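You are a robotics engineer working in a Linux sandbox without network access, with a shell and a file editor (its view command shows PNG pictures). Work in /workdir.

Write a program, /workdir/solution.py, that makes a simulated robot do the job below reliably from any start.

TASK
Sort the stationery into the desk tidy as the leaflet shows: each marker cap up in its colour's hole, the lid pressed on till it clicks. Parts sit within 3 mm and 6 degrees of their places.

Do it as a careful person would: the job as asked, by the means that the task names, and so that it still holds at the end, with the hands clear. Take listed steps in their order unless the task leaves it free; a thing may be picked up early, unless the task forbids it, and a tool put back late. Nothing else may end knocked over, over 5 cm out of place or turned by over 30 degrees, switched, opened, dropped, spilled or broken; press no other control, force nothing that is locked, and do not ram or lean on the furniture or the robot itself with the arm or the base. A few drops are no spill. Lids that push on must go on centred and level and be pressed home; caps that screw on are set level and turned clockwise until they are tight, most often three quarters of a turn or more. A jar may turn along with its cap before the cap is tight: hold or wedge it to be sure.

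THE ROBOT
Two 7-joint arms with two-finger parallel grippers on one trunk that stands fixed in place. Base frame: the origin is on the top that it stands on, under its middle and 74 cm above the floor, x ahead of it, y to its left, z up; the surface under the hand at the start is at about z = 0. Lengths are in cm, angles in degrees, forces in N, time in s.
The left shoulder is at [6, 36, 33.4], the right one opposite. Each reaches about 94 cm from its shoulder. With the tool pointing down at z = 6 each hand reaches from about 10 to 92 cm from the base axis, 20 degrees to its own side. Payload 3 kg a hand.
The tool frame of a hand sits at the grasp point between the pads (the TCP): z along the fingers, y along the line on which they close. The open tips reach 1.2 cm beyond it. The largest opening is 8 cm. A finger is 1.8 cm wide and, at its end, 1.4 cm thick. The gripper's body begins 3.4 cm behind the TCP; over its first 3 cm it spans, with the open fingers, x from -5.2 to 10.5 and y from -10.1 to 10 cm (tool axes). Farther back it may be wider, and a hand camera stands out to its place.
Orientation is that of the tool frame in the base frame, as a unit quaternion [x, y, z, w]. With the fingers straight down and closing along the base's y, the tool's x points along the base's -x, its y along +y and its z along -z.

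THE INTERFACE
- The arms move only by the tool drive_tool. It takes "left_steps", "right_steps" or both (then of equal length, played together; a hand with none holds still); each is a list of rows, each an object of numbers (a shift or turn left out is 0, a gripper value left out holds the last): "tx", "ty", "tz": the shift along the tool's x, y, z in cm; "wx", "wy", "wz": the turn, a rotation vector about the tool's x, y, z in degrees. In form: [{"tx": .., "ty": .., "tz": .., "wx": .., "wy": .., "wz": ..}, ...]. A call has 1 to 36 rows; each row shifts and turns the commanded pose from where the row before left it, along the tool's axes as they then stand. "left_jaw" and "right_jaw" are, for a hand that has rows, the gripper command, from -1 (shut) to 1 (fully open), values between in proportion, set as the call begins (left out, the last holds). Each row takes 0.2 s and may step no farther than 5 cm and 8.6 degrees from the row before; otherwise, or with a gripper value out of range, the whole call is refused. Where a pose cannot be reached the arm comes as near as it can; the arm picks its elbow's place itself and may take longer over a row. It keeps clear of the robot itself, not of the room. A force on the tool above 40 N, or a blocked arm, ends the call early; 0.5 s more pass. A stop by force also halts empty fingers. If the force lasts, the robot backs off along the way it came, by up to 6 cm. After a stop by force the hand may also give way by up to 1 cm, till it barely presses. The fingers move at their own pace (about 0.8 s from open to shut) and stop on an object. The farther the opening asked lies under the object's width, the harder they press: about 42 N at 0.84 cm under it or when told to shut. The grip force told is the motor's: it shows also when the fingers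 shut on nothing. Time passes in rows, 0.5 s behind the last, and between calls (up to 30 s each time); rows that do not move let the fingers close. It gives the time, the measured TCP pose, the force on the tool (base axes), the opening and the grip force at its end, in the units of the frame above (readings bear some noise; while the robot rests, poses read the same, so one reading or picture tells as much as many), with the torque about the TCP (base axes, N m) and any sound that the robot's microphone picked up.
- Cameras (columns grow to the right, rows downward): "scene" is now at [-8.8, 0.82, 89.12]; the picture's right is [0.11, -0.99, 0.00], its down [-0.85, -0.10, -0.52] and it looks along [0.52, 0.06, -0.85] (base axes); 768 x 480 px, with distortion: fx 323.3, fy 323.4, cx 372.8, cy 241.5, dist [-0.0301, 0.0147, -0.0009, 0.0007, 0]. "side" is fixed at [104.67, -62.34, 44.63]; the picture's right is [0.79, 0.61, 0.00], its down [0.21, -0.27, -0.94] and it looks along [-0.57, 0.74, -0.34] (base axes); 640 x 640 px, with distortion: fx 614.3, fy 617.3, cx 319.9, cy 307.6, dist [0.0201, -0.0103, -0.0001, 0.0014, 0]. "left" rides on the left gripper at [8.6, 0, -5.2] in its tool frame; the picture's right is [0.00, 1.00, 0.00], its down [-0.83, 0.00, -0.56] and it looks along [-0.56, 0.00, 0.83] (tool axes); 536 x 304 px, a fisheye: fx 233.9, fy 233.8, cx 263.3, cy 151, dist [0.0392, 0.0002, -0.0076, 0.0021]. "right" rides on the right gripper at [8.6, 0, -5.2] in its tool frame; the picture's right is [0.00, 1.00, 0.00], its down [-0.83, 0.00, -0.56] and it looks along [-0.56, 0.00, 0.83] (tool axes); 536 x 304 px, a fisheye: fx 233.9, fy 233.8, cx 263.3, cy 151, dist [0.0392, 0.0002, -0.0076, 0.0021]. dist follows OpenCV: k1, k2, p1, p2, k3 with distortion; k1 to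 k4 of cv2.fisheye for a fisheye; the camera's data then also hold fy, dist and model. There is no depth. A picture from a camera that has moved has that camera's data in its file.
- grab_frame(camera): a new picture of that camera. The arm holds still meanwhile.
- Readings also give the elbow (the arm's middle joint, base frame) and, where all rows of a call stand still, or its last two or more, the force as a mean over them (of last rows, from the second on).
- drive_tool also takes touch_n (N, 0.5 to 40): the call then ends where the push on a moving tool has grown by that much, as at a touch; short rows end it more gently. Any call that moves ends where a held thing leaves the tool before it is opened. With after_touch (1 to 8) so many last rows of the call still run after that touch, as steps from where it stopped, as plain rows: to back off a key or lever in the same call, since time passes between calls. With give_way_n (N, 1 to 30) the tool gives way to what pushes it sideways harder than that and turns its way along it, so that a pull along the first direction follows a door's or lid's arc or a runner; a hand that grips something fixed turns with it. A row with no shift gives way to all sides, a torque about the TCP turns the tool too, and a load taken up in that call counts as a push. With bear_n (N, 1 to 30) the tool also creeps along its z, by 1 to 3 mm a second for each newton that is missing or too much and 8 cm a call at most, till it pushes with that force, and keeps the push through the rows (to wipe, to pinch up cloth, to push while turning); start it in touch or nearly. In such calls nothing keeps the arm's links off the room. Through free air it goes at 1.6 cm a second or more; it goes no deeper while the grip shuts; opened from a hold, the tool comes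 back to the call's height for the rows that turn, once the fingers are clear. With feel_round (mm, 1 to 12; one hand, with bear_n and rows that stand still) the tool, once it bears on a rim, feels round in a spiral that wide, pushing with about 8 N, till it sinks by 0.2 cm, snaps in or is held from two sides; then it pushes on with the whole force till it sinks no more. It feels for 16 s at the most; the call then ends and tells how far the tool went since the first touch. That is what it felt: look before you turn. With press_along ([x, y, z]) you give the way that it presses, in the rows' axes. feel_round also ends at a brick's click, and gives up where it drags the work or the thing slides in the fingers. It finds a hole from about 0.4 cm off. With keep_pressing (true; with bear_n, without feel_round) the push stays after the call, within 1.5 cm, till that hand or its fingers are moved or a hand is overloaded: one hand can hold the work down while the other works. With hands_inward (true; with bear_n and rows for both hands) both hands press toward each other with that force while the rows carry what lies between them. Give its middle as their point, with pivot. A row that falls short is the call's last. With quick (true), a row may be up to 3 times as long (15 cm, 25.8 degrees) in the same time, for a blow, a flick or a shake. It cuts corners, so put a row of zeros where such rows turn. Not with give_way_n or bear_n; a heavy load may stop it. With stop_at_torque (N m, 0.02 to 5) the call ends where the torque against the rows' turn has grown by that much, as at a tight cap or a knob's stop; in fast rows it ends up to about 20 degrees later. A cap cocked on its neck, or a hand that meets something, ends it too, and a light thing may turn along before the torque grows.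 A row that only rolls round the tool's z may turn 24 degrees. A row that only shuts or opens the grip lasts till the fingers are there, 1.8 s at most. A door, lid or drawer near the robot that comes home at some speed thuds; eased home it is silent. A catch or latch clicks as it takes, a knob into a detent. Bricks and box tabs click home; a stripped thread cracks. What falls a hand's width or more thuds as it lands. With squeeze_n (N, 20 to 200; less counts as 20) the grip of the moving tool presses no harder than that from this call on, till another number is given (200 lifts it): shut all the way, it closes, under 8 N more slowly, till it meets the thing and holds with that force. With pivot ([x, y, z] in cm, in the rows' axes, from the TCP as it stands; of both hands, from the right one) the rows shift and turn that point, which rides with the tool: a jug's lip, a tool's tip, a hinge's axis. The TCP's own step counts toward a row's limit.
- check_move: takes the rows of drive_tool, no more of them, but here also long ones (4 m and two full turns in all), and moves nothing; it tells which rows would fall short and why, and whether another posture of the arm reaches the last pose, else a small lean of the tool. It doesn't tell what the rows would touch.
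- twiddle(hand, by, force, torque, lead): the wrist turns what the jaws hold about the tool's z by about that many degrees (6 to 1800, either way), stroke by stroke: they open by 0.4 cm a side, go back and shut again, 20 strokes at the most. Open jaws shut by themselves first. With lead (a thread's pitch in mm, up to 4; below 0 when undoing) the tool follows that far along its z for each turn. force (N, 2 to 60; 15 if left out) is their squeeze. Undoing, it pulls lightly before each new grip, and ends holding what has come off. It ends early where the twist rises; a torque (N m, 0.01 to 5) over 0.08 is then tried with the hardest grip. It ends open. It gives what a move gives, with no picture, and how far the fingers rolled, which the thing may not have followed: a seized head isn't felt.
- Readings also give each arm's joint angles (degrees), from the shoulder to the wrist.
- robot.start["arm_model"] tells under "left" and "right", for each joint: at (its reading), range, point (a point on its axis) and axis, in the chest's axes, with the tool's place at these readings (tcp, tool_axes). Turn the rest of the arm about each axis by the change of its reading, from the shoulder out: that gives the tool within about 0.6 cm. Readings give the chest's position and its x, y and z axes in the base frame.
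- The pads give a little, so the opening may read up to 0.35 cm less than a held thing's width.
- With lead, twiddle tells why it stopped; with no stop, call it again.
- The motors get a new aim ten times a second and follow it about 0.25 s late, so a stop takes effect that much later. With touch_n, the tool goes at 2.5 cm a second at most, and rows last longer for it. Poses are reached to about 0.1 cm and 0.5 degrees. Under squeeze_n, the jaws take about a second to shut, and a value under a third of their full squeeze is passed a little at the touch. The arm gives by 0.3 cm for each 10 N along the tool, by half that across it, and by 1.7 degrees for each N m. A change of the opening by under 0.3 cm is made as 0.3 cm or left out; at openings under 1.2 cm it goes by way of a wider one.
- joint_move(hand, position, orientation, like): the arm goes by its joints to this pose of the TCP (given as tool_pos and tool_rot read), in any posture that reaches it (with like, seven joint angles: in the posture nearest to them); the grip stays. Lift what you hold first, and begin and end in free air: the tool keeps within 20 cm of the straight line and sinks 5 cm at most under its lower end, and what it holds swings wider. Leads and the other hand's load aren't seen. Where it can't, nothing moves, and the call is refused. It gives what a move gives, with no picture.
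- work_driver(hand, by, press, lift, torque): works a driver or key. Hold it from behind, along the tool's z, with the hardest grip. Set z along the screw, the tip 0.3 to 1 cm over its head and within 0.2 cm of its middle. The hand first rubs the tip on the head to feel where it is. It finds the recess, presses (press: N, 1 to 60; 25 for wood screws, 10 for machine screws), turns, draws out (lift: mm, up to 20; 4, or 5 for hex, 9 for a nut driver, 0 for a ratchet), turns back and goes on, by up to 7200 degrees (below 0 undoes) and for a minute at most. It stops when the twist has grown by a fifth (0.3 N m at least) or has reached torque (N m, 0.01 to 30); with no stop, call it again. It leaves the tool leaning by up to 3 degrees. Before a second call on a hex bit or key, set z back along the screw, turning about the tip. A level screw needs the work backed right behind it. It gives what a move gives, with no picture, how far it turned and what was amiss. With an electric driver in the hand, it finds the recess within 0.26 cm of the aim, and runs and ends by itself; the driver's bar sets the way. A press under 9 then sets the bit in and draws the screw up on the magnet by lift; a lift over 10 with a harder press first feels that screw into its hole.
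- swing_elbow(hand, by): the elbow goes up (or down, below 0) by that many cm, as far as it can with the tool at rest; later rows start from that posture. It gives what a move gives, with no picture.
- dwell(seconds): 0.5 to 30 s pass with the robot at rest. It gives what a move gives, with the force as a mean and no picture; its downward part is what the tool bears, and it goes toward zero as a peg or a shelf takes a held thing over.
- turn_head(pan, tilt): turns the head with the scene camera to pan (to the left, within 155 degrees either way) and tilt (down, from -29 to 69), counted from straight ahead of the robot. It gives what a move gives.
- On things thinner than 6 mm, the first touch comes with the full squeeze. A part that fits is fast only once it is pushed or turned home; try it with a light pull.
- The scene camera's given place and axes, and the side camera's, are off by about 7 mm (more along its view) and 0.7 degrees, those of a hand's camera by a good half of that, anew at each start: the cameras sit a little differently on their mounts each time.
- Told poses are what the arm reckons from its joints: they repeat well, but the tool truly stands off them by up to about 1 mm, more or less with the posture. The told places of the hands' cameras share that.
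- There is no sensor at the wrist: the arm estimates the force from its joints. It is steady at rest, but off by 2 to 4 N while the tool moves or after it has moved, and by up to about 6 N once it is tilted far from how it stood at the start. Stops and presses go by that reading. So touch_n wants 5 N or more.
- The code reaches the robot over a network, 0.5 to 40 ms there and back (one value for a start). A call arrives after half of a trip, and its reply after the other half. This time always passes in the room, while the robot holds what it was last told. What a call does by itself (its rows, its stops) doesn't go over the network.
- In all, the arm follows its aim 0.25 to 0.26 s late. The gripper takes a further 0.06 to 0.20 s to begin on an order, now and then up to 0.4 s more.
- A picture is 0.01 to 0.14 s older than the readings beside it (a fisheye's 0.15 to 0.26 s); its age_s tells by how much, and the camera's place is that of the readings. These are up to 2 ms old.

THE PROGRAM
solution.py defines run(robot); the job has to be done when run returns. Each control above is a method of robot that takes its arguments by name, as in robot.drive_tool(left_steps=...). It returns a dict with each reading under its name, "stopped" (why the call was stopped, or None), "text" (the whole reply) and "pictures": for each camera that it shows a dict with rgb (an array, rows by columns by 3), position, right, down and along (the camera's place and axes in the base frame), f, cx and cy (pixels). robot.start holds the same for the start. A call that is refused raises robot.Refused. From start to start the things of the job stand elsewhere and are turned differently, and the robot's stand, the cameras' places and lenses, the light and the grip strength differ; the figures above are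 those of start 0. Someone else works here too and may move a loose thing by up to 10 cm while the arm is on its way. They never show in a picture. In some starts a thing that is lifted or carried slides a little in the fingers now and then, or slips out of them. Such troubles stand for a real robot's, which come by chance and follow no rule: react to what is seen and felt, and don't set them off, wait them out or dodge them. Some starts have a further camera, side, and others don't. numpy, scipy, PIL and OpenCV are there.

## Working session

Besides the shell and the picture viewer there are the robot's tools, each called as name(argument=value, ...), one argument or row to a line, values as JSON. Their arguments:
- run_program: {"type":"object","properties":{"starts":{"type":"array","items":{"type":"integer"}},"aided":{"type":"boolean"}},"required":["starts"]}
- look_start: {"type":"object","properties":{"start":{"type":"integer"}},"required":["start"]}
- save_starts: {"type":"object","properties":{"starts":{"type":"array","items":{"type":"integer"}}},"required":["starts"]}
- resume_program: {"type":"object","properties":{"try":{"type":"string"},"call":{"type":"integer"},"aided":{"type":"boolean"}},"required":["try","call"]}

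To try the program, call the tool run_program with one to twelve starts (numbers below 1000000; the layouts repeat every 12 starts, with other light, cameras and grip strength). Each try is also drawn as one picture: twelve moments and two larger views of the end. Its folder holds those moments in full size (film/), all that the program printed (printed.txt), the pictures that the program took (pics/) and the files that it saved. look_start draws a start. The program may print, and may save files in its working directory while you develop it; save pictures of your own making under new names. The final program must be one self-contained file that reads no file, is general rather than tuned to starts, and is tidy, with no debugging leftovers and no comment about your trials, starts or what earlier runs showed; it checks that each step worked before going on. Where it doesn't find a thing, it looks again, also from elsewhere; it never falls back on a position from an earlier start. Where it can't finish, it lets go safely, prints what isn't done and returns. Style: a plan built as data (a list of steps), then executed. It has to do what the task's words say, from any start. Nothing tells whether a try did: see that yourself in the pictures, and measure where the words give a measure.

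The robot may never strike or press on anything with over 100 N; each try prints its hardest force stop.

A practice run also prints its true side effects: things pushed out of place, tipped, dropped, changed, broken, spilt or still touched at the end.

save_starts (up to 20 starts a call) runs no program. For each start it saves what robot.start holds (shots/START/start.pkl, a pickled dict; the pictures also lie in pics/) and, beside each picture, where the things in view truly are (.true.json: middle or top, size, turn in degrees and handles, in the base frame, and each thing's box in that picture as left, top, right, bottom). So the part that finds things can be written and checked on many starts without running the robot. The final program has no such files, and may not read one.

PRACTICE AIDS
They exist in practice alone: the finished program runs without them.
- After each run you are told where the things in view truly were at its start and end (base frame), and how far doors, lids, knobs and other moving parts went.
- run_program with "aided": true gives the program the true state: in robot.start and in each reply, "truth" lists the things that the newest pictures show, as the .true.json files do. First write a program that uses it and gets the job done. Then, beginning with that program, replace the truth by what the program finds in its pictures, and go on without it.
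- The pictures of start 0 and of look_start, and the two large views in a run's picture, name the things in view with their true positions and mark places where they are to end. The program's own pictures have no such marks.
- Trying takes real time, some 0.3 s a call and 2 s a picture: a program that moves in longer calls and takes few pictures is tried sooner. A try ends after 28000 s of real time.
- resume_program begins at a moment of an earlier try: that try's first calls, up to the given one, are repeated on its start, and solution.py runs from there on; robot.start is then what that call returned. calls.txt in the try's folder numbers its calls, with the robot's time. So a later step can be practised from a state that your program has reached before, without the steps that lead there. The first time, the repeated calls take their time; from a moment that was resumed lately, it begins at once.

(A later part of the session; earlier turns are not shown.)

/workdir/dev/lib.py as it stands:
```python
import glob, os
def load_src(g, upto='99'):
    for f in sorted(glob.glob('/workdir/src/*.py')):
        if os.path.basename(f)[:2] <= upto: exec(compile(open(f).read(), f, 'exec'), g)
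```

```bash
cd /workdir && cat src/50_job.py
```

```text
# ---------------------------------------------------------------- carrying it out

CLOSE = spread(0.1, 0.08, 0.15, 0.15)
HELD = np.r_[0.08, 0.02, 0.05, np.radians([0.7, 0.15, 0.15])]
SLID = np.r_[0.5, 0.02, 0.5, np.radians([0.7, 7, 0.3])]
BACK = shift(z=-7)
ATTEMPTS = 10


class Job:
    def __init__(self, robot):
        self.robot, self.room = robot, Room()
        self.hands = [Hand(robot, side) for side in HALVES]
        self.busy, self.shunned = self.hands[0], []

    # ------------------------------------------------------------ moving

    def park(self, hand):
        place = shift(57, 3 + 48 * hand.sign, 32) @ DOWN
        if gap(hand.pose, place)[0] > 1:
            self.travel(hand, place)

    def use(self, hand):
        """Make room for a hand: the other one goes aside."""
        for other in self.hands:
            if other is not hand:
                self.busy = other
                self.park(other)
        self.busy = hand

    def route(self, hand, goal):
        """The lowest way to a pose that is clear: straight up, over by the joints, straight down."""
        final = hand.chain.posture(goal)
        if final is None:
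            raise Trouble("a pose is out of reach")
        load = (hand.load, hand.load.grip) if hand.load else ()
        hull = np.vstack([hand_body(8)[1], *([apply(hand.load.grip, hand.load.shape.hull)] if load else [])])
        ways, (low, top) = [], sorted([hand.pose[2, 3], goal[2, 3]])
        for height in [*np.arange(top, 48, 2.5), *np.arange(top - 2.5, low, -2.5)]:
            ends = [shift(z=max(0, height - pose[2, 3])) @ pose for pose in (hand.pose, goal)]
            first, last = hand.chain.solve(ends[0], hand.joints, 8), hand.chain.solve(ends[1], final)
            if first is None:
                first = hand.chain.solve(ends[0], hand.joints)
            if first is None or last is None:
                continue
            postures = np.linspace(first, last, 2 + int(np.abs(last - first).max() / 4))
            poses = [ends[0], *(hand.chain.pose(joints) for joints in postures[1:-1]), ends[1]]
            room = min(min(self.room.clearance(pose, hand.opening, *load), self.room.elbow_room(hand.chain.limbs(joints)) + 1,
                           apply(pose, hull)[:, 2].min() - 4.5) for pose, joints in zip(poses, postures))
            ways.append((room, poses, last))
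            if room > 2:
                break
        if not ways:
            raise Trouble("there is no way to a pose")
        return max(ways, key=lambda way: way[0])[1:]

    def travel(self, hand, goal):
        poses, joints = self.route(hand, goal)
        hand.drive(poses[:1], 2.5, rest=0)
        hand.drive(poses[1:-1:2] + poses[-1:], 3.0 if hand.load else 4.0)
        if np.abs(hand.joints - joints).max() > 30 or gap(hand.pose, poses[-1])[0] > 1:
            high = shift(z=max(0, (34 if hand.load else 26) - poses[-1][2, 3])) @ poses[-1]
            hand.drive([shift(z=high[2, 3] - hand.pose[2, 3]) @ hand.pose])
            hand.repose(high, joints)
        hand.drive([goal], 2.0, rest=2)

    # ------------------------------------------------------------ looking

    def look_from(self, hand, pose):
        self.use(hand)
        self.travel(hand, pose)
        return hand.picture()

    def sweep(self):
        """Pictures of the whole bench: those from straight above, and the others."""
        above, aslant = [], []
        for hand in self.hands:
            for x, y, yaw, pitch, distance in SURVEY:
                pose = hand.aim((x, HALVES[hand.side] + hand.sign * y, 0), hand.sign * yaw, pitch, distance)
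                if hand.chain.posture(pose) is not None and not hand.load:
                    (aslant if yaw else above).append(self.look_from(hand, pose))
        return above, aslant

    def circle(self, point, distance=24, pitch=22):
        """Pictures of a place from three sides; the less the pitch, the more aslant."""
        hand = min(self.hands, key=lambda hand: (hand.load is not None, abs(HALVES[hand.side] - point[1])))
        poses = [hand.aim(point, hand.sign * yaw, pitch, distance) for yaw in (0, -80, -160)]
        return [self.look_from(hand, pose) for pose in poses if self.effort(hand, pose) < 10]

    def behold(self, point, top):
        """Close pictures of a place in the tidy from three sides, trued on the tidy after it has been trued on them."""
        views, base = self.circle([*point[:2], top], 17, 22 if top < 8 else 0), self.room["base"]
        with self.room.as_one(base):
            self.room.refine(base, views, spread(0.2, 0.005, 0.05, 0.7))
        for view in views:
            self.room.align(view, self.room.tidy(), CLOSE, CLOSE)
        return views

    def relocate(self, thing, views, low, high, stands, doubt):
        """Search pictures for a thing, between two corners; what stands in it goes along."""
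        with self.room.as_one(thing):
            found = bool(views) and self.room.search(thing, Chart(views, low, high), stands, doubt)
            if found and doubt is FREE:
                self.room.rest(thing, views)
        return found

    def find(self, thing, near=None, views=None):
        """Look for a thing: round a place if there is one, else or then all over the bench."""
        stands = [shift(z=z) @ rest for rest in thing.shape.rests for z in (0, BOARD, 2.2)]
        if near is not None and self.relocate(thing, views or self.circle([*near[:2], 2]), near[:2] - 18, near[:2] + 18, stands, FREE):
            return
        if not self.relocate(thing, sum(self.sweep(), []), *BENCH, stands, FREE):
            raise Trouble(f"the {thing.name} isn't to be seen")

    def review(self, point):
        """Look round a place anew, for the tidy and the loose things there."""
        views = self.circle([*point[:2], 2])
        for thing in self.room.known():
            if not thing.hand and not thing.parent and thing.name not in ("holder", "leaflet"):
                with self.room.as_one(thing):
                    edges, _, count = self.room.support(thing, views)
                if np.linalg.norm(thing.middle[:2] - point[:2]) < 20 and count > 30 and edges < SURE:
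                    self.find(thing, thing.middle, views)

    # ------------------------------------------------------------ choosing

    def seats(self, step):
        """The poses in which a thing is in its place."""
        parent = self.room[step.parent].like(self.room["base"].pose)
        return [parent @ step.place @ spin for spin in self.room[step.thing].shape.spins]

    def seat_like(self, step, pose):
        return min(self.seats(step), key=lambda seat: gap(seat, pose)[1])

    def error(self, step):
        """How far a thing is from its place, and by what angle."""
        thing = self.room[step.thing]
        seat = self.seat_like(step, thing.pose)
        angle = lean(inverse(seat) @ thing.pose) if thing.shape.turns > 4 else gap(seat, thing.pose)[1]
        return np.linalg.norm(step.weights * (apply(inverse(seat), thing.middle) - thing.shape.middle)), angle

    def headroom(self, step, tool, grasp):
        """How far above a pose the hand has to stay to be clear, shut and opened, and how clear it is on its way down."""
        height, least, skip = step.depth + 1, 5.0, [self.room[step.thing]]
        for lower in np.linspace(height, 0, 1 + int(height / (0.1 if step.fall else 1.0))):
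            room = min(self.room.clearance(shift(z=lower) @ tool, opening, skip=skip) for opening in (grasp.width, grasp.loose))
            if room < 0.13:
                break
            height, least = lower, min(least, room)
        return height, least

    def effort(self, hand, tool):
        joints = hand.chain.posture(tool)
        if joints is None or hand.chain.margin(joints) < 4:
            return np.inf
        room = self.room.elbow_room(hand.chain.limbs(joints))
        return hand.chain.effort(joints) + 2 * max(0, 2 - room) + 20 * (room < 0)

    def ways_in(self, step, hand, grasp, grip):
        """What each way of setting a held thing in its place costs, and the seat that it ends in."""
        ways = []
        for count, seat in enumerate(self.seats(step)):
            tool = seat @ inverse(grip)
            cost = self.effort(hand, tool)
            if cost < np.inf:
                height, room = self.headroom(step, tool, grasp)
                if height <= step.fall:
                    ways.append((cost + height + (0 if height else 2 * max(0, 1 - room)), count))
        return ways

    def choose(self, step):
        """The hand and the grasp that suit a step best."""
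        thing, choices = self.room[step.thing], []
        foot, nearly = apply(thing.pose, thing.shape.hull)[:, 2].min(), np.less(self.error(step), (1.3, 25)).all()
        for grasp in step.grasps:
            tool = thing.pose @ grasp.pose
            if tool[2, 2] > 0.3 or apply(tool, hand_body(grasp.wide)[1])[:, 2].min() < foot - 0.15 or not (grasp.width or nearly):
                continue
            room = min(self.room.clearance(tool @ shift(z=-back), grasp.wide, skip=[thing]) for back in (0, 2, 4.5, 7))
            for hand in self.hands if room > 0 else ():
                cost = grasp.cost + self.effort(hand, tool) + 5 * max(0, 0.8 - room) + 2.5 * self.shunned.count((hand, grasp))
                if cost < min((choice[0] for choice in choices), default=np.inf):
                    choices += [(cost + more, hand, grasp) for more, _ in self.ways_in(step, hand, grasp, inverse(grasp.pose))]
        if not choices:
            raise Trouble(f"there is no way to take the {thing.name} to its place")
        return min(choices, key=lambda choice: choice[0])[1:]

    def vantage(self, hand, tool, sights):
        """Of the poses from which a hand may look, the easiest and clearest; a load held by its side goes out of the way."""
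        def cost(sight):
            room = self.room.clearance(tool @ sight, hand.opening, hand.load, hand.load.grip)
            return self.effort(hand, tool @ sight) - room - sight[1, 3] * hand.load.grip[1, 3] / 4

        return tool @ min(sights, key=cost)

    # ------------------------------------------------------------ handling

    def approach(self, step):
        """Bring a hand to where it sees the thing ahead of its fingers; gives the hand and the pose in which it takes it."""
        thing = self.room[step.thing]
        for _ in range(4):
            if thing.pose is None:
                self.find(thing)
            views = self.circle(thing.middle, 20) if step.wary else []
            hand, grasp = self.choose(step)
            self.use(hand)
            hand.grasp, middle, before = grasp, thing.middle, thing.pose
            hand.drive([], opening=grasp.wide)
            views.append(self.look_from(hand, before @ grasp.pose @ BACK))
            if grasp.width and not self.relocate(thing, views, middle[:2] - 13, middle[:2] + 13, [shift(*-before[:2, 3]) @ before], LEVEL):
                self.find(thing, middle)
                continue
            thing.pose = thing.like(before)
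            if np.less(gap(before, thing.pose), (0.8, 6)).all():
                return hand, thing.pose @ grasp.pose
        raise Trouble(f"the {thing.name} isn't where it was seen")

    def pick(self, step, hand, tool):
        thing, grasp = self.room[step.thing], hand.grasp
        hand.drive([tool @ shift(z=-2.5)], 2.0)
        hand.settle(tool @ shift(z=-2.5))
        grounded = apply(tool, [0, 0, 1.2])[2] < apply(thing.pose, thing.shape.hull)[:, 2].min() + 0.15
        if hand.feel(tool @ shift(z=0.3 * grounded), 0.3):
            hand.drive([hand.pose @ shift(z=-0.1)])
        short = apply(inverse(hand.pose), tool[:3, 3])[2]
        if short < 0.5:
            hand.jaws(0)
        if short >= 0.5 or not hand.holds():
            hand.back_off(grasp.wide)
            raise Trouble(f"the fingers didn't get hold of the {thing.name}")
        way = (step.depth + 1.5) * thing.pose[:3, 2] if self.error(step)[0] < 1.5 else 5 * Z
        thing.grip = thing.first_grip = shift(z=short) @ inverse(grasp.pose)
        thing.origin = thing.pose
        thing.hand, thing.parent, hand.load = hand, None, thing
        hand.drive([shift(*1.2 * unit(way)) @ hand.pose], 0.4, rest=0)
        hand.drive([shift(*way) @ hand.pose], 1.5)

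    def slide(self, step, hand, tool):
        """Set right a thing that lies a little off its place, with the shut fingertips on its top."""
        thing = self.room[step.thing]
        seat = self.seat_like(step, thing.pose)
        hand.settle(tool @ shift(z=-1))
        if hand.feel(tool @ shift(z=0.5), 0.1):
            hand.drive([], rest=4, bear_n=7)
            hand.drive([seat @ inverse(thing.pose) @ hand.pose], 0.05, rest=2, bear_n=7)
            thing.pose = seat
        hand.back_off(0)

    def line_up(self, step, hand, drift, bumped):
        """See how the thing sits in the hand and where its place is; gives the drift of the arm from that place."""
        thing, parent, view, fits = hand.load, self.room[step.parent], hand.picture(drift), []
        firm = HELD * (0.3 if step.wary else 1, 1, 1, 1, 1, 1)
        for doubt, favour in ((firm, 0.03 if bumped else 0.25), (SLID, 0)):
            thing.grip = thing.first_grip
            self.room.refine(thing, [view], doubt)
            edges = self.room.support(thing, [view])[0]
            fits.append((edges + favour, edges, thing.grip))
        _, edges, thing.grip = max(fits, key=lambda fit: fit[0])
        if edges < 0.4 and self.lay_loose(thing):
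            thing.grip = thing.first_grip
            self.give_up(hand, "doesn't sit in the hand as it should")
        self.room.align(view, self.room.tidy(), CLOSE, CLOSE)
        edges, _, counts = np.transpose([self.room.support(part, [view]) for part in self.room.tidy()])
        if counts.sum() > 2 * ENOUGH and np.average(edges, weights=counts) < 0.55:
            raise Trouble("the tidy isn't where it was")
        before = parent.pose
        if self.room.support(parent, [view])[2] > ENOUGH:
            self.room.fit({parent: spread(0.03, 0.005, 0.05, 0.2)}, [view], [parent], (3, 2))
        seen, parent.pose = parent.pose, before
        return view.drift @ seen @ inverse(before)

    def put(self, step):
        thing = self.room[step.thing]
        hand, hover = thing.hand, shift(z=max(step.depth, step.fall) + 1)
        ways = self.ways_in(step, hand, hand.grasp, thing.grip)
        if not ways:
            self.give_up(hand, "can't be set in as it was held")
        seat = self.seats(step)[min(ways)[1]]
        self.use(hand)
        for entry in step.entries:
            self.travel(hand, self.vantage(hand, hover @ seat @ inverse(thing.grip), step.sights))
            drift = shift()
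            for _ in range(2):
                drift = self.line_up(step, hand, drift, entry is not step.entries[0])
                tools = [drift @ seat @ pose @ inverse(thing.grip) for pose in entry]
                hand.settle(hover @ tools[-1])
            height, hand.clicked = min(self.headroom(step, seat @ inverse(thing.grip), hand.grasp)[0], step.fall), False
            if self.lower(step, hand, tools, height) and (not step.press or hand.press()):
                hand.drop()
                thing.pose = seat
                return hand.back_off(hand.grasp.loose)
            hand.drive([hover @ tools[-1]], 1.0, rest=2)
        if self.lay_loose(thing):
            self.give_up(hand, "doesn't go in")
        raise Trouble(f"the {thing.name} doesn't go in")

    def lower(self, step, hand, tools, height):
        """Lower a thing into its place, or to a height above it; False if it is held up."""
        *way, tool = tools
        if way:
            hand.drive(way[:1], 0.5, rest=2)
            if hand.feel(way[1], 0.2):
                return False
            hand.drive(way[2:], 0.15, rest=2)
        if height:
            touched = hand.feel(shift(z=height) @ tool, 0.3)
        else:
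            touched = step.depth > 2 and hand.feel(shift(z=1) @ tool, 0.4)
            touched = touched or hand.feel(shift(z=-0.25) @ tool, 0.2)
        return not touched or hand.pose[2, 3] - tool[2, 3] < (height + 0.3 if height else min(0.7, step.depth / 2))

    def lay_loose(self, thing):
        """Whether a thing was taken from the bare board or bench, where it can be laid again."""
        return apply(thing.origin, thing.shape.hull)[:, 2].min() < BOARD + 0.25

    def give_up(self, hand, why):
        """Put the load back, to take it anew."""
        name = hand.load.name
        self.put_back(hand)
        raise Trouble(f"the {name} {why}")

    def put_back(self, hand):
        """Set the load down where it was taken from."""
        thing = hand.load
        tool = thing.origin @ inverse(thing.grip)
        self.use(hand)
        self.travel(hand, shift(z=3) @ tool)
        self.set_down(hand, shift(z=-0.3) @ tool)

    def set_down(self, hand, tool):
        hand.feel(tool)
        hand.drop()
        hand.back_off(hand.grasp.loose)

    def seated(self, step, views, slack=0.3):
        """Whether the pictures show a thing in its place; one that has room there may lie off it by the slack."""
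        thing = self.room[step.thing]
        thing.parent = None
        self.room.refine(thing, views, spread(0.2, 0.2, 1.5, 2))
        merit = self.room.rest(thing, views, self.seats(step)[0], [shift()], 0.15)
        distance, angle = self.error(step)
        if merit < SURE or distance > (0.4 if step.snug else slack) or angle > 4:
            return False
        if step.snug:
            thing.pose = blend(self.seat_like(step, thing.pose), thing.pose, 0.5)
        thing.parent = self.room[step.parent]
        return True

    def inspect(self, step, slack):
        """Make sure that a thing is in its place; if it isn't, find where it is."""
        thing = self.room[step.thing]
        views = self.behold(thing.middle, apply(thing.pose, thing.shape.hull)[:, 2].max())
        if self.seated(step, views, slack):
            return True
        print(f"{step.thing}: not in its place")
        if self.room.merit(thing, views) < SURE + 0.1 and self.room.refine(thing, views, spread(0.5, 0.5, 5, 6)) < SURE + 0.1:
            self.find(thing, thing.middle, views)
        return False

    def recover(self, step):
        """After a trouble: get the hand clear and look round the place anew."""
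        hand, thing = self.busy, self.room[step.thing]
        hand.drive([], rest=3)
        if hand.load and not hand.holds():
            hand.drop()
            hand.jaws(hand.grasp.loose)
            hand.drive([shift(z=6) @ hand.pose], 1.5)
            near, thing.pose = thing.middle, None
            self.find(thing, near)
        else:
            hand.drive([shift(z=4) @ hand.pose], 1.5)
            if self.room["base"].pose is not None:
                self.review(self.room["base"].middle if thing.hand or thing.pose is None else thing.middle)

    def do(self, step):
        """Carry out one step; True if its thing is seen in its place after it."""
        thing, troubled = self.room[step.thing], False
        for attempt in range(ATTEMPTS + 1):
            try:
                if troubled:
                    self.recover(step)
                troubled = False
                if self.room["base"].pose is None:
                    self.room.survey(*self.sweep())
                if self.room["base"].pose is None:
                    raise Trouble("the base isn't to be seen")
                if not thing.hand:
                    if thing.pose is not None and self.error(step)[0] < 0.5 and self.inspect(step, min(0.3, 0.17 + 0.04 * attempt)):
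                        return True
                    if attempt == ATTEMPTS:
                        break
                    hand, tool = self.approach(step)
                    (self.pick if hand.grasp.width else self.slide)(step, hand, tool)
                if thing.hand:
                    self.put(step)
            except Trouble as trouble:
                print(f"{step.thing}: {trouble}")
                self.shunned.append((self.busy, self.busy.grasp))
                troubled = True
        return False

    def recheck(self, names):
        """Look at things that were done before, and do over what has been upset."""
        steps, views = [step for step in PLAN if step.thing in names], []
        with contextlib.suppress(Trouble):
            views = self.behold(self.room["grid"].middle, 14) if steps else []
        return all([self.seated(step, views) or self.do(step) for step in steps])

    def finish(self):
        """Let go of what is still held, and take both hands away."""
        for hand in self.hands:
            with contextlib.suppress(Trouble):
                if hand.load:
                    self.put_back(hand)
            with contextlib.suppress(Trouble):
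                if hand.load:
                    self.set_down(hand, shift(z=-hand.pose[2, 3]) @ hand.pose)
            with contextlib.suppress(Trouble):
                self.park(hand)

    def run(self):
        left = list(PLAN)
        try:
            while left and self.do(left[0]) and self.recheck(left[0].recheck):
                left.pop(0)
        finally:
            self.finish()
            print("Not done: " + ", ".join(step.thing for step in left) if left else "Everything is in its place.")


def run(robot):
    Job(robot).run()
```

```bash
cd /workdir && cat dev/build.py dev/wrap.py dev/drop.py dev/drops.py dev/t22.py dev/st.py dev/sub.py; ls; ls runs | tail -30
```

```text
import glob,sys
parts=[open(f).read().strip('\n') for f in sorted(glob.glob('/workdir/src/*.py'))]
s=parts[0]+'\n\n'+'\n\n\n'.join(parts[1:])+'\n'
if 'dev' in sys.argv: s+=open('/workdir/dev/wrap.py').read()
for a in sys.argv[1:]:
    if a.endswith('.py'): s+=open(a).read()
compile(s,'solution.py','exec'); open('/workdir/solution.py','w').write(s); print(len(s.split('\n')),'lines')


# ======================================================================== practice log
import time as _time, pickle as _pickle, traceback as _tb
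np.set_printoptions(precision=2, suppress=True, linewidth=220)
_log = open('log.txt', 'w'); _S = dict(truth={}, t=0, calls=0, pic=0, all={})
def L(*a): print('%4d %6.1f' % (_S['calls'], _S['t']), *a, file=_log, flush=True)
def _fmt(T): return 'None' if T is None else '%s y%.1f l%.1f' % (T[:3, 3].round(2), heading(T), lean(T))
_NAMES = {'bamboo base':'base','mesh pot':'pot','marker grid':'grid','frosted case':'case','frosted lid':'lid','slotted block':'holder','big pink clip':'pink clip','big green clip':'green clip','memo block':'block','divider':'divider'}
def _truth(thing):
    c = [t for t in _S['truth'] if (_NAMES.get(t['name'], t['name'].replace(' flipchart', '')) in (thing.name, thing.name.split()[-1]))]
    if not c or (thing.pose is None and not thing.hand): return ''
    P = thing.hand.pose @ thing.grip if thing.hand else thing.pose
    m = apply(P, thing.shape.middle - ([0, 0, .3] if 'clip' in thing.name else 0))
    t = min(c, key=lambda t: np.linalg.norm(m - t['centre'])); per = 360 / thing.shape.turns if 'marker' not in thing.name else 360
    return 'TRUE d%s dy%.1f tilt%s' % ((m - t['centre']).round(2), (heading(P) - t['yaw'] + per / 2) % per - per / 2, t['tilt'])
class _Robot:
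    def __init__(s, r): s.r = r; s.start = r.start; s.Refused = r.Refused
    def __getattr__(s, n):
        def f(**k):
            r = getattr(s.r, n)(**k); _S['calls'] += 1; _S['t'] = r.get('time', _S['t'])
            if n == 'grab_frame' and 'truth' in r: _S['truth'] = r['truth']
            if n == 'joint_move': L('   joint_move', k['hand'], np.array(k['like']))
            heard = [l for l in r['text'].split('\n') if l.startswith('heard')]
            if r.get('stopped') or heard:
                h = 'left' if 'left_steps' in k or k.get('hand') == 'left' else 'right'
                L('   stop', 'touch' if 'asked' in (r.get('stopped') or '') else (r.get('stopped') or '')[:160], heard, r.get(h + '_tool_pos'), r.get(h + '_wrist_force'), r.get(h + '_opening'), r.get(h + '_joint angles') if 'asked' not in (r.get('stopped') or 'asked') else '')
            return r
        return f
def _wrap(cls, name, after=None, before=None):
    f = getattr(cls, name)
    def g(s, *a, **k):
        if before: before(s, *a, **k)
        r = f(s, *a, **k)
        if after: after(s, r, *a, **k)
        return r
    setattr(cls, name, g)
def _overlay(room, v, name, things=None):
    im = cv2.resize(np.clip(v.image * 1.15, 0, 255).astype(np.uint8)[..., ::-1], None, fx=1.5, fy=1.5, interpolation=cv2.INTER_CUBIC)
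    for s in room.sights([v], things or room.known(), 3):
        for p, m, t in zip(s.pixel, *s.misses()):
            q = np.rint((p + .5) * 1.5 - .5).astype(int); im[q[1]:q[1] + 2, q[0]:q[0] + 2] = (0, 255, 0) if t > .3 and abs(m) < 1.2 else (0, 255, 255) if t > .3 else (0, 0, 255)
    cv2.imwrite('o%03d_%s.jpg' % (_S['calls'], name.replace(' ', '')), im)
_states = []
def _pic(s, r, *a):
    _S['view'] = r; room = _S['job'].room
    _states.append(dict(call=_S['calls'], side=s.side, opening=s.opening, mount=s.mount, tool=s.pose, truth=_S['truth'], step=_S.get('step'),
        things={n: (t.pose, t.hand and t.hand.side, t.grip, t.first_grip, t.parent and t.parent.name) for n, t in room.things.items()}))
_wrap(Hand, 'picture', _pic)
_wrap(Hand, 'jaws', lambda s, r, o: L('   jaws', o, s.opening, s.pose[:3, 3]))
def _tr(s, r, t, *a): _S['trials'] = [(round(float(x[0]), 2), round(float(x[1]), 2)) for x in r]
_wrap(Room, 'trials', _tr)
_wrap(Room, 'search', lambda s, r, t, *a, **k: L('  search', t.name, r, _fmt(t.pose), _S['trials'], _truth(t)))
_D = [1, 1, 1, 57, 57, 57]
_wrap(Room, 'survey', lambda s, r, a, b: ([L('mount', v.hand.side, to_twist(v.hand.mount) * _D) for v in (a[0], a[-1])], [L('  found', t.name, _fmt(t.pose), '' if t.pose is None else round(s.merit(t, a + b), 2), _truth(t)) for t in s.things.values()]))
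_wrap(Job, 'choose', lambda s, r, st, *a: L(' choose', st.thing, r[0].side, st.grasps.index(r[1]), r[0].chain.posture(s.room[st.thing].pose @ r[1].pose).round()))
_wrap(Job, 'route', lambda s, r, h, g: _S.update(route=r))
_wrap(Job, 'travel', lambda s, r, h, g: L('   travel', h.side, g[:3, 3], 'via %.0f' % _S['route'][0][-1][2, 3], h.joints.round().astype(int), 'dev %d' % np.abs(h.joints - h.chain.posture(g)).max(), 'elbow %.1f' % s.room.elbow_room(h.chain.limbs(h.joints))))
_wrap(Job, 'approach', lambda s, r, st, *a: (L(' approach', _fmt(s.room[st.thing].pose), to_twist(_S['view'].offset) * _D, _truth(s.room[st.thing])), _overlay(s.room, _S['view'], 'pre' + st.thing)))
def _lu(s, dr, st, hand, *a):
    t = hand.load; p = s.room[st.parent]; r = _S['view']; at = shift(*t.pose[:3, 3]) if 0 else shift(*p.middle); _states[-1].update(drift=dr, fitted=t.grip)
    L('  line_up grip', to_twist(t.grip @ hand.grasp.pose) * _D, np.round(s.room.support(t, [r]), 2), _truth(t), '| parent', np.round(s.room.support(p, [r]), 2), _truth(p), 'drift', to_twist(inverse(at) @ dr @ at) * _D); _overlay(s.room, r, 'hover' + st.thing)
_wrap(Job, 'line_up', _lu)
_wrap(Job, 'lower', lambda s, r, st, h, tool, height: L('  lower', r, 'entry', len(tool), 'height %.2f' % height, h.pose[:3, 3] - tool[-1][:3, 3]))
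_wrap(Job, 'error', lambda s, r, st: _S.update(err=r))
def _ins(s, r, st, views, *a):
    t = s.room[st.thing]; L(' seated', st.thing, r, len(views), np.round(_S['err'], 2), to_twist(inverse(min(s.seats(st), key=lambda p: gap(p, t.pose)[1])) @ t.pose) * _D, np.round(s.room.support(t, views), 2), _truth(t))
    if views: _overlay(s.room, views[-1], 'done' + st.thing)
_wrap(Job, 'seated', _ins)
_wrap(Job, 'do', before=lambda s, st: (L('=====', st.thing), _S.update(step=st.thing)))
_print = print; _LIMIT = 8
def print(*a, **k):
    _print(*a, **k)
    if 'file' not in k:
        L('PRINT', *a); _S['prints'] = _S.get('prints', 0) + 1
        if _S['prints'] == _LIMIT: raise RuntimeError('enough')
def run(robot):
    t0 = _time.process_time()
    try: _S['job'] = Job(_Robot(robot)); _S['job'].run()
    except Exception: L(_tb.format_exc()); _print(_tb.format_exc()[-700:])
    _pickle.dump(_states, open('states.pkl', 'wb'))
    L('cpu', _time.process_time() - t0)


# ======================================================================== practice: let each thing fall once, on purpose
_LIMIT = 200
_WHICH = ['marker','case','divider','memo','clip','lid']; ATTEMPTS = 3
_dropped = set(); _drive = Hand.drive; _travel = Job.travel; _dice = None
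def _dropping_travel(s, hand, goal):
    global _dice
    name = hand.load and hand.load.name
    if not name or name in _dropped or (_WHICH and not any(w in name for w in _WHICH)): return _travel(s, hand, goal)
    _dice = _dice or np.random.default_rng(int(abs(s.robot.start['left_tool_pos'][0] * 1000 + s.robot.start['right_tool_pos'][1] * 77)))
    _dropped.add(name); poses, joints = s.route(hand, goal)
    hand.drive(poses[:1], 2.5, rest=0)
    way = poses[1:-1:2] + poses[-1:]; k = int(_dice.uniform(0, 0.95) * len(way))
    if k: hand.drive(way[:k], 3.0, rest=0)
    L(' DROP', name, k, len(way), hand.pose[:3, 3])
    hand.drive(way[k:k + 2], 3.0, rest=3, opening=min(8, hand.grasp.width + 2.5))
    hand.jaws(0)
    raise Trouble('dropped on purpose')
Job.travel = _dropping_travel
def _run_all(s):
    left = []
    for step in PLAN:
        if not (s.do(step) and s.recheck(step.recheck)):
            left.append(step.thing); L(' FAILED', step.thing)
            if step.thing in ('pot', 'grid', 'case'): break
    s.finish(); print('left', left)
Job.run = _run_all
_print0 = _print
_print = lambda *a, **k: _print0(*a, **k) if 'file' in k or a[0] == 'left' or 'Traceback' in str(a[0]) or 'File' in str(a[0]) else None
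exec(open('/workdir/dev/st.py').read())
import re
NM={'bamboo base':'base','mesh pot':'pot','marker grid':'grid','frosted case':'case','frosted lid':'lid','big pink clip':'pink clip','big green clip':'green clip','memo block':'block','divider':'divider'}
def drops(*pats):
    out=[]
    for pat in pats:
      for d in sorted(glob.glob('/workdir/runs/%s*/log.txt'%pat)):
        run=d.split('/')[-2]; r=Run(run); L=open(d).read().split('\n')
        for i,l in enumerate(L):
            if ' DROP ' not in l: continue
            name=re.search(r'DROP ([a-z ]+) \d',l).group(1); c0=int(l.split()[0]); c1=next(int(x.split()[0]) for x in L[i:] if ' search ' in x)
            ks=[k for k,s in enumerate(r.states) if c0<s['call']<=c1]; room=r.room(ks[0])
            later=[t for s in r.states[ks[0]:ks[0]+20] for t in s['truth'] if NM.get(t['name'],t['name'].replace(' flipchart','')) in (name,name.split()[-1])]
            twin=[t for t in room.known() if t.name!=name and t.name.split()[-1]==name.split()[-1] and 'marker' not in name and 'clip' not in name]
            near=np.array([float(x) for x in re.search(r'\[([^\]]*)\]',l).group(1).split()])
            later=[t for t in later if not twin or np.linalg.norm(twin[0].middle-t['centre'])>0.8]
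            tr=later[0] if later else None
            out.append(dict(r=r,run=run,name=name,ks=ks,truth=tr,near=near,call=c0))
    return out
if __name__=='__main__':
    ims=[]
    for n,d in enumerate(drops(*sys.argv[1:])):
        t=d['truth']
        if not t or (t['tilt'] in(0,5,180) and t['centre'][2]<2.4 and n!=12) or n<5: continue
        print(n,d['name'],t['centre'],t['yaw'],t['tilt'])
        vs=[d['r'].view(k) for k in d['ks']]; P=[v.project(apply(inverse(v.camera),[t['centre']]))[0] for v in vs]
        i=int(np.argmin([np.linalg.norm(p-(268,130)) for p in P])); c=np.clip(P[i],(0,0),(535,303)).astype(int)
        im=cv2.copyMakeBorder(vs[i].rgb[...,::-1],100,100,100,100,0)[c[1]:c[1]+200,c[0]:c[0]+200]; im=np.clip(im*1.4,0,255).astype(np.uint8).copy()
        cv2.putText(im,'%d %s'%(n,d['name'][:12]),(3,12),0,.45,(0,255,255),1); ims.append(im)
    tile(ims,7)
exec(open('/workdir/dev/fake.py').read())
def job_at(run,call):
    states=pickle.load(open('/workdir/runs/%s/states.pkl'%run,'rb')); st=min(states,key=lambda s:abs(s['call']-call))
    j=Job(R())
    for n,(pose,side,grip,first,parent) in st['things'].items():
        t=j.room[n]; t.pose=pose; t.parent=parent and j.room[parent]
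    return j
if __name__=='__main__':
    j=job_at('018_start154',76); st=PLAN[0]; t=j.room['pot']; print(t.pose)
    for k,g in enumerate(st.grasps):
        tool=t.pose@g.pose
        room=min(j.room.clearance(tool@shift(z=-b),g.wide,skip=[t]) for b in (0,2,4.5,7))
        print(k,'room %.1f'%room,[(h.side,round(j.effort(h,tool),1),None if h.chain.posture(tool) is None else h.chain.posture(tool).round().astype(int).tolist(),round(min([w[0] for w in j.ways_in(st,h,g,inverse(g.pose))],default=99),1)) for h in j.hands])
    h=j.hands[0]; goal=t.pose@st.grasps[0].pose@BACK; f=h.chain.posture(goal); print(f)
    for z in np.arange(goal[2,3],48,2.5): print(z,h.chain.solve(shift(z=z-goal[2,3])@goal,f))
exec(open('/workdir/dev/off.py').read())
class Run:
    def __init__(s,run):
        s.run='/workdir/runs/'+run; s.states=pickle.load(open(s.run+'/states.pkl','rb'))
        s.files=[f for f in sorted(glob.glob(s.run+'/pics/*.png'),key=lambda f:int(os.path.basename(f).split('_')[0])) if '/000_' not in f]
        assert len(s.files)==len(s.states),(len(s.files),len(s.states))
        s.hs=hands()
    def view(s,k,mount=None):
        st=s.states[k]; h=s.hs[st['side']]; h.mount=st['mount'] if mount is None else mount
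        v=mkview(s.files[k],s.hs,st['opening']); v.tool=st['tool']; h.pose=st['tool']; return v
    def room(s,k):
        room=Room()
        for n,(pose,side,grip,first,parent) in s.states[k]['things'].items():
            t=room[n]; t.pose=pose; t.hand=side and s.hs[side]; t.grip=grip; t.first_grip=first; t.parent=parent and room[parent]
        return room
    def at(s,call): return min(range(len(s.states)),key=lambda k:abs(s.states[k]['call']-call))
    def survey(s):
        n=sum(st['things']['base'][0] is None for st in s.states); mounts={st['side']:st['mount'] for st in s.states[n:]}
        return [s.view(k,mounts.get(s.states[k]['side'])) for k in range(n)], s.room(n)
def crop(room,v,t,at=None,half=50,S=5,things=None):
    c=v.project(apply(t.seen_from(v),[t.shape.middle if at is None else at]))[0].astype(int); B=half+200
    im=cv2.copyMakeBorder(v.rgb[...,::-1],B,B,B,B,0)[c[1]+200:c[1]+200+2*half,c[0]+200:c[0]+200+2*half]
    im=cv2.resize(im,None,fx=S,fy=S,interpolation=cv2.INTER_CUBIC); im=np.clip(im*1.4,0,255).astype(np.uint8)
    for s in room.sights([v],things or [t],3):
        for p,m,tt in zip(s.pixel,*s.misses()):
            q=np.rint((p-c+half+.5)*S-.5).astype(int); cv2.circle(im,tuple(q.tolist()),2,(0,255,0) if tt>.3 and abs(m)<1 else (0,255,255) if tt>.3 else (255,0,255),-1)
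    return im
def tile(ims,cols,out='/tmp/m.jpg'):
    while len(ims)%cols: ims.append(np.zeros_like(ims[0]))
    cv2.imwrite(out,np.vstack([np.hstack(ims[i:i+cols]) for i in range(0,len(ims),cols)]))
def sub(f,*pairs):
    f='/workdir/'+f; s=open(f).read()
    for a,b in zip(pairs[::2],pairs[1::2]):
        assert s.count(a)==1,(f,a,s.count(a))
        s=s.replace(a,b)
    open(f,'w').write(s)
def between(f,a,b,new):
    f='/workdir/'+f; s=open(f).read(); i=s.index(a); j=s.index(b,i) if b else len(s)
    open(f,'w').write(s[:i]+new+s[j:])
dev
pics
runs
shots
solution.py
src
start0
013_start134
014_start135
014_start136
015_start137
015_start138
015_start139
015_start140
015_start141
015_start147
016_start147
017_start137
017_start138
017_start139
017_start140
017_start141
017_start147
018_start144
018_start145
018_start146
018_start148
018_start154
018_start155
019_start154
019_start157
019_start160
019_start161
020_start154
020_start157
020_start160
020_start161
```

```bash
cd /workdir && python3 dev/build.py && grep -H "leaves\|left the\|slipped\|held thing" runs/0[01][0-8]*/log.txt | cut -c1-260 | head -20; echo; grep -H "PRINT" runs/01[3-8]*/log.txt | grep -v "Everything" | cut -c1-200 | head -50
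```

```text
1549 lines
runs/013_start134/log.txt: 113  206.8    stop stopped in row 5 (right hand): the held thing left the tool; the commanded pose is now the measured one [] [54.53, -8.8, 11.19] [0.1, 0.8, -2.4] 0.0 [-0.7, 24.7, 29.2, 125.5, -21.6, 34.3, -125.6]
runs/013_start134/log.txt: 113  206.8 PRINT grid: stopped in row 5 (right hand): the held thing left the tool; the commanded pose is now the measured one
runs/015_start147/log.txt: 605  975.3    stop stopped in row 3 (left hand): the held thing left the tool; the commanded pose is now the measured one [] [64.4, 28.37, 4.11] [-1.2, -1.3, -0.9] 1.81 [-1.9, 34.9, 8.8, 117.1, -10.7, 28.7, 28.8]
runs/015_start147/log.txt: 605  975.3 PRINT second memo block: stopped in row 3 (left hand): the held thing left the tool; the commanded pose is now the measured one
runs/017_start147/log.txt: 355  617.9    stop stopped in row 4 (right hand): the held thing left the tool; the commanded pose is now the measured one [] [48.28, -22.54, 18.23] [0.3, -0.2, -2.3] 0.0 [-7.9, -3.4, 25.8, 147.6, 2.5, 35.4, 17.2]
runs/017_start147/log.txt: 355  617.9 PRINT first divider: stopped in row 4 (right hand): the held thing left the tool; the commanded pose is now the measured one
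runs/018_start146/log.txt: 643 1070.7    stop stopped in row 10 (left hand): the held thing left the tool; the commanded pose is now the measured one ['heard: thud'] [56.2, 25.24, 15.6] [2.4, -0.8, 0.4] 3.46 [15.6, 10.3, -3.5, 134.7, 1.9, 35.1, -7.7]
runs/018_start146/log.txt: 643 1070.7 PRINT second memo block: stopped in row 10 (left hand): the held thing left the tool; the commanded pose is now the measured one
runs/018_start146/log.txt: 722 1191.3    stop stopped in row 7 (left hand): the held thing left the tool; the commanded pose is now the measured one ['heard: thud'] [58.94, 0.19, 20.23] [0.4, 0.2, -0.4] 4.67 [22.3, 24.2, 12.8, 105.8, -5.6, 50.7, -17.1]
runs/018_start146/log.txt: 722 1191.3 PRINT pink clip: stopped in row 7 (left hand): the held thing left the tool; the commanded pose is now the measured one

runs/013_start133/log.txt: 373  625.9 PRINT blue marker: the blue marker isn't to be seen
runs/013_start133/log.txt: 450  750.0 PRINT blue marker: the blue marker isn't to be seen
runs/013_start133/log.txt: 527  874.5 PRINT blue marker: the blue marker isn't to be seen
runs/013_start133/log.txt: 606 1001.0 PRINT blue marker: the blue marker isn't to be seen
runs/013_start133/log.txt: 683 1123.5 PRINT blue marker: the blue marker isn't to be seen
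runs/013_start133/log.txt: 760 1245.9 PRINT blue marker: the blue marker isn't to be seen
runs/013_start133/log.txt: 835 1368.6 PRINT red marker: the red marker isn't to be seen
runs/013_start133/log.txt: 912 1493.2 PRINT red marker: the red marker isn't to be seen
runs/013_start133/log.txt: 991 1621.9 PRINT red marker: the red marker isn't to be seen
runs/013_start133/log.txt:1068 1743.2 PRINT red marker: the red marker isn't to be seen
runs/013_start133/log.txt:1145 1865.1 PRINT red marker: the red marker isn't to be seen
runs/013_start133/log.txt:1222 1986.2 PRINT red marker: the red marker isn't to be seen
runs/013_start133/log.txt:1299 2109.7 PRINT black marker: the black marker isn't to be seen
runs/013_start133/log.txt:1376 2233.0 PRINT black marker: the black marker isn't to be seen
runs/013_start133/log.txt:1453 2355.3 PRINT black marker: the black marker isn't to be seen
runs/013_start133/log.txt:1530 2476.7 PRINT black marker: the black marker isn't to be seen
runs/013_start133/log.txt:1607 2599.9 PRINT black marker: the black marker isn't to be seen
runs/013_start133/log.txt:1686 2728.4 PRINT black marker: the black marker isn't to be seen
runs/013_start133/log.txt:1689 2743.3 PRINT Not done: black marker, case, first divider, second divider, first memo block, second memo block, pink clip, green clip, lid
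runs/013_start134/log.txt: 113  206.8 PRINT grid: stopped in row 5 (right hand): the held thing left the tool; the commanded pose is now the measured one
runs/013_start134/log.txt: 315  526.7 PRINT red marker: the red marker doesn't go in
runs/013_start134/log.txt: 401  670.5 PRINT red marker: the red marker doesn't go in
runs/013_start134/log.txt: 497  823.8 PRINT red marker: the red marker doesn't go in
runs/013_start134/log.txt: 584  967.9 PRINT red marker: the red marker doesn't go in
runs/013_start134/log.txt: 672 1101.6 PRINT red marker: the red marker doesn't go in
runs/013_start134/log.txt: 756 1237.0 PRINT red marker: the red marker doesn't go in
runs/013_start134/log.txt: 766 1261.1 PRINT Not done: red marker, black marker, case, first divider, second divider, first memo block, second memo block, pink clip, green clip, lid
runs/014_start135/log.txt:  77  151.3 PRINT pot: the fingers didn't get hold of the pot
runs/015_start137/log.txt: 320  545.5 PRINT first divider: there is no way to take the first divider to its place
runs/015_start137/log.txt: 337  571.7 PRINT first divider: there is no way to take the first divider to its place
runs/015_start137/log.txt: 351  596.2 PRINT first divider: there is no way to take the first divider to its place
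runs/015_start137/log.txt: 365  620.9 PRINT first divider: there is no way to take the first divider to its place
runs/015_start137/log.txt: 379  644.2 PRINT first divider: there is no way to take the first divider to its place
runs/015_start137/log.txt: 382  654.4 PRINT Not done: first divider, second divider, first memo block, second memo block, pink clip, green clip, lid
runs/015_start138/log.txt: 382  599.2 PRINT case: the case doesn't go in
runs/015_start138/log.txt: 498  745.2 PRINT case: the case doesn't go in
runs/015_start138/log.txt: 614  890.0 PRINT case: the case doesn't go in
runs/015_start138/log.txt: 756 1081.5 PRINT first divider: the first divider doesn't go in
runs/015_start138/log.txt: 871 1228.9 PRINT first divider: the first divider doesn't go in
runs/015_start138/log.txt: 881 1252.7 PRINT Not done: first divider, second divider, first memo block, second memo block, pink clip, green clip, lid
runs/015_start139/log.txt: 290  503.0 PRINT green marker: there is no way to take the green marker to its place
runs/015_start139/log.txt: 317  551.0 PRINT green marker: there is no way to take the green marker to its place
runs/015_start139/log.txt: 344  599.1 PRINT green marker: there is no way to take the green marker to its place
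runs/015_start139/log.txt: 371  646.6 PRINT green marker: there is no way to take the green marker to its place
runs/015_start139/log.txt: 398  694.3 PRINT green marker: there is no way to take the green marker to its place
runs/015_start139/log.txt: 401  705.1 PRINT Not done: black marker, case, first divider, second divider, first memo block, second memo block, pink clip, green clip, lid
runs/015_start141/log.txt: 314  534.5 PRINT first divider: there is no way to take the first divider to its place
runs/015_start141/log.txt: 331  560.5 PRINT first divider: there is no way to take the first divider to its place
runs/015_start141/log.txt: 345  585.2 PRINT first divider: there is no way to take the first divider to its place
runs/015_start141/log.txt: 359  608.1 PRINT first divider: there is no way to take the first divider to its place
```

```bash
cd /workdir && awk '$1>=940 && $1<=1010' runs/020_start154/log.txt | cut -c1-260; cat dev/off.py dev/fake.py
```

```text
 940 1564.8    jaws 0 0.0 [53.12 16.84 13.82]
 940 1564.8 PRINT first memo block: dropped on purpose
 942 1568.0    jaws 6 5.99 [53.12 16.84 13.82]
 946 1573.2    travel left [54.06 16.82 17.43] via 20 [ 13  18   7 116   6  67  16] dev 1 elbow 13.6
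 950 1578.7    travel left [53.27 15.91 17.43] via 17 [ 15  14  13 123 -24  59 -36] dev 6 elbow 9.1
 954 1584.3    travel left [52.24 16.53 17.43] via 17 [  8   4  14 144 -45  21 -97] dev 8 elbow 10.3
 955 1584.3   search first memo block True [60.49 18.09  0.79] y82.5 l1.6 [(1.64, 0.98), (1.63, 0.98), (1.59, 0.98), (0.91, 0.49), (0.9, 0.49), (0.84, 0.45)] TRUE d[ 0.09 -0.09 -0.16] dy-0.5 tilt0
 955 1584.3  choose first memo block left 0 [  12.   35.    6.  120.   -7.   26. -164.]
 959 1594.1    travel left [60.46 18.13  9.95] via 17 [  -2   27   20  122  -16   34 -158] dev 13 elbow 9.9
 960 1594.1   search first memo block True [60.47 18.18  0.9 ] y82.4 l0.0 [(1.64, 0.95), (1.59, 0.95), (0.68, 0.32), (0.8, 0.47)] TRUE d[ 0.07 -0.02 -0.05] dy-0.6 tilt0
 960 1594.1  approach [60.47 18.18  0.9 ] y82.4 l0.0 [0. 0. 0. 0. 0. 0.] TRUE d[ 0.07 -0.02 -0.05] dy-0.6 tilt0
 968 1606.4    jaws 0 5.04 [60.48 18.16  2.94]
 970 1609.2    stop stopped in row 5 (left hand): the held thing left the tool; the commanded pose is now the measured one [] [60.48, 18.14, 9.17] [-1.6, 1.4, -2.0] 3.97 [-1.7, 27.7, 19.2, 121.6, -15.7, 33.2, -158.8]
 970 1609.2 PRINT first memo block: stopped in row 5 (left hand): the held thing left the tool; the commanded pose is now the measured one
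 972 1612.6    jaws 6 6.02 [60.49 18.14  9.17]
 977 1626.6    travel left [61.42 18.12 17.43] via 17 [ 17  29  -2 100   7  73  13] dev 5 elbow 18.1
 981 1632.2    travel left [60.64 17.21 17.43] via 17 [ 19  23   5 110 -23  62 -42] dev 1 elbow 13.3
 985 1638.0    travel left [59.6  17.83 17.43] via 17 [   8   13   10  132  -42   23 -104] dev 8 elbow 12.7
 986 1638.0   search first memo block True [60.42 18.    0.81] y83.4 l6.6 [(1.6, 0.95), (1.58, 0.94), (1.55, 0.95), (1.19, 0.59), (0.86, 0.45), (0.85, 0.45)] TRUE d[ 0.01 -0.1  -0.14] dy-0.6 tilt0
 986 1638.0  choose first memo block right 0 [  40.   65.    7.   61.   -8.   54. -125.]
 989 1650.6    travel left [57. 51. 32.] via 32 [-13  -2  -4 123   0  59 -16] dev 1 elbow 12.4
 993 1662.8    travel right [60.42 18.16  9.95] via 32 [  32   59   21   64  -21   60 -120] dev 12 elbow 9.9
 994 1662.8   search first memo block True [60.38 18.19  0.9 ] y83.5 l0.0 [(1.65, 0.96), (1.6, 0.96), (0.68, 0.32), (0.75, 0.42)] TRUE d[-0.02 -0.01 -0.05] dy-0.5 tilt0
 994 1662.8  approach [60.38 18.19  0.9 ] y83.5 l0.0 [0. 0. 0. 0. 0. 0.] TRUE d[-0.02 -0.01 -0.05] dy-0.5 tilt0
 998 1670.5    jaws 0 5.04 [60.36 18.17  2.92]
1000 1672.8    stop stopped in row 5 (right hand): the held thing left the tool; the commanded pose is now the measured one [] [60.4, 18.18, 9.16] [1.4, -2.1, -0.3] 1.96 [31.9, 60.1, 21.0, 63.6, -20.7, 60.1, -120.0]
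1000 1672.8 PRINT first memo block: stopped in row 5 (right hand): the held thing left the tool; the commanded pose is now the measured one
1002 1676.2    jaws 6 6.04 [60.39 18.19  9.12]
1006 1687.5    travel right [ 57. -45.  32.] via 32 [ -2  -4  -8 126  -1  59  -9] dev 4 elbow 34.5
1009 1694.0    travel left [61.32 18.18 17.43] via 32 [  7  28  10 101   1  72  16] dev 6 elbow 18.1
import sys,glob,json,pickle,time,os
sys.path.insert(0,'/workdir/dev')
from lib import load_src
load_src(globals(),'29')
np.set_printoptions(precision=2,suppress=True,linewidth=200)
MOUNT0=frame(Rotation.from_matrix(np.array([[0,1,0],[-.8268,0,-.5625],[-.5625,0,.8268]]).T).as_matrix(),[8.63,0,-5.22])
class H:
    def __init__(s,side): s.side=side; s.mount=np.eye(4); s.opening=8; s.fingers=Thing('fingers',FINGERS,s,np.eye(4))
    def nudge(s,t): s.mount=s.mount@from_twist(t)
def mkview(f,hands,opening=8):
    d=json.load(open(f[:-4]+'.json')); d['rgb']=cv2.imread(f)[...,::-1].copy(); h=hands[f.split('_')[-1][:-4]]
    h.pose=frame(Rotation.from_matrix(np.transpose([d['right'],d['down'],d['along']])).as_matrix(),d['position'])@inverse(MOUNT0); h.opening=opening
    v=View(d,h); v.f=f; v.rgb=d['rgb']; return v
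def hands(): return dict(left=H('left'),right=H('right'))
def truth_poses(T):
    out={}; n={'memo':0,'div':0}
    for t in T:
        nm=t['name']; c=np.array(t['centre'],float); P=shift(*c)@turn(Z,t['yaw'])
        if 'flipchart' in nm: out[nm.split()[0]+' marker']=shift(c[0],c[1],.9)@turn(Z,t['yaw'])@SHAPES['red marker'].rests[0]; continue
        k={'bamboo base':'base','mesh pot':'pot','marker grid':'grid','frosted case':'case','frosted lid':'lid','slotted block':'holder','big pink clip':'pink clip','big green clip':'green clip'}.get(nm)
        if nm=='memo block': k=('first','second')[n['memo']]+' memo block'; n['memo']+=1
        if nm=='divider': k=('first','second')[n['div']]+' divider'; n['div']+=1
        if k is None: continue
        P[2,3]=1.4 if 'divider' in k else .9; out[k]=P
    return out
def draw(room,views,out,scale=1.5,cols=3,things=None):
    ims=[]
    for v in views:
        im=cv2.resize(v.rgb[...,::-1],None,fx=scale,fy=scale,interpolation=cv2.INTER_CUBIC)
        im=np.clip(im*(150/np.percentile(im,85)),0,255).astype(np.uint8)
        for s in room.sights([v],things or room.known(),3):
            m,t=s.misses()
            for p,mm,tt in zip(s.pixel,m,t):
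                c=(0,255,0) if tt>.3 and abs(mm)<1 else (0,255,255) if tt>.3 else (0,0,255)
                q=np.rint((p+.5)*scale-.5).astype(int); im[q[1]:q[1]+2,q[0]:q[0]+2]=c
        cv2.putText(im,os.path.basename(v.f),(4,14),0,.5,(0,255,255),1); ims.append(im)
    while len(ims)%cols: ims.append(np.zeros_like(ims[0]))
    cv2.imwrite(out,np.vstack([np.hstack(ims[i:i+cols]) for i in range(0,len(ims),cols)]))
def survey_views(run,hs):
    return [mkview(f,hs) for f in sorted(glob.glob(run+'/pics/*.png')) if ('left' in f or 'right' in f) and '/000_' not in f]
import sys,pickle,glob,time
sys.path.insert(0,'/workdir/dev')
from lib import load_src
load_src(globals())
np.set_printoptions(precision=2,suppress=True,linewidth=200)
class R:
    start=pickle.load(open('/workdir/shots/0/start.pkl','rb'))
```

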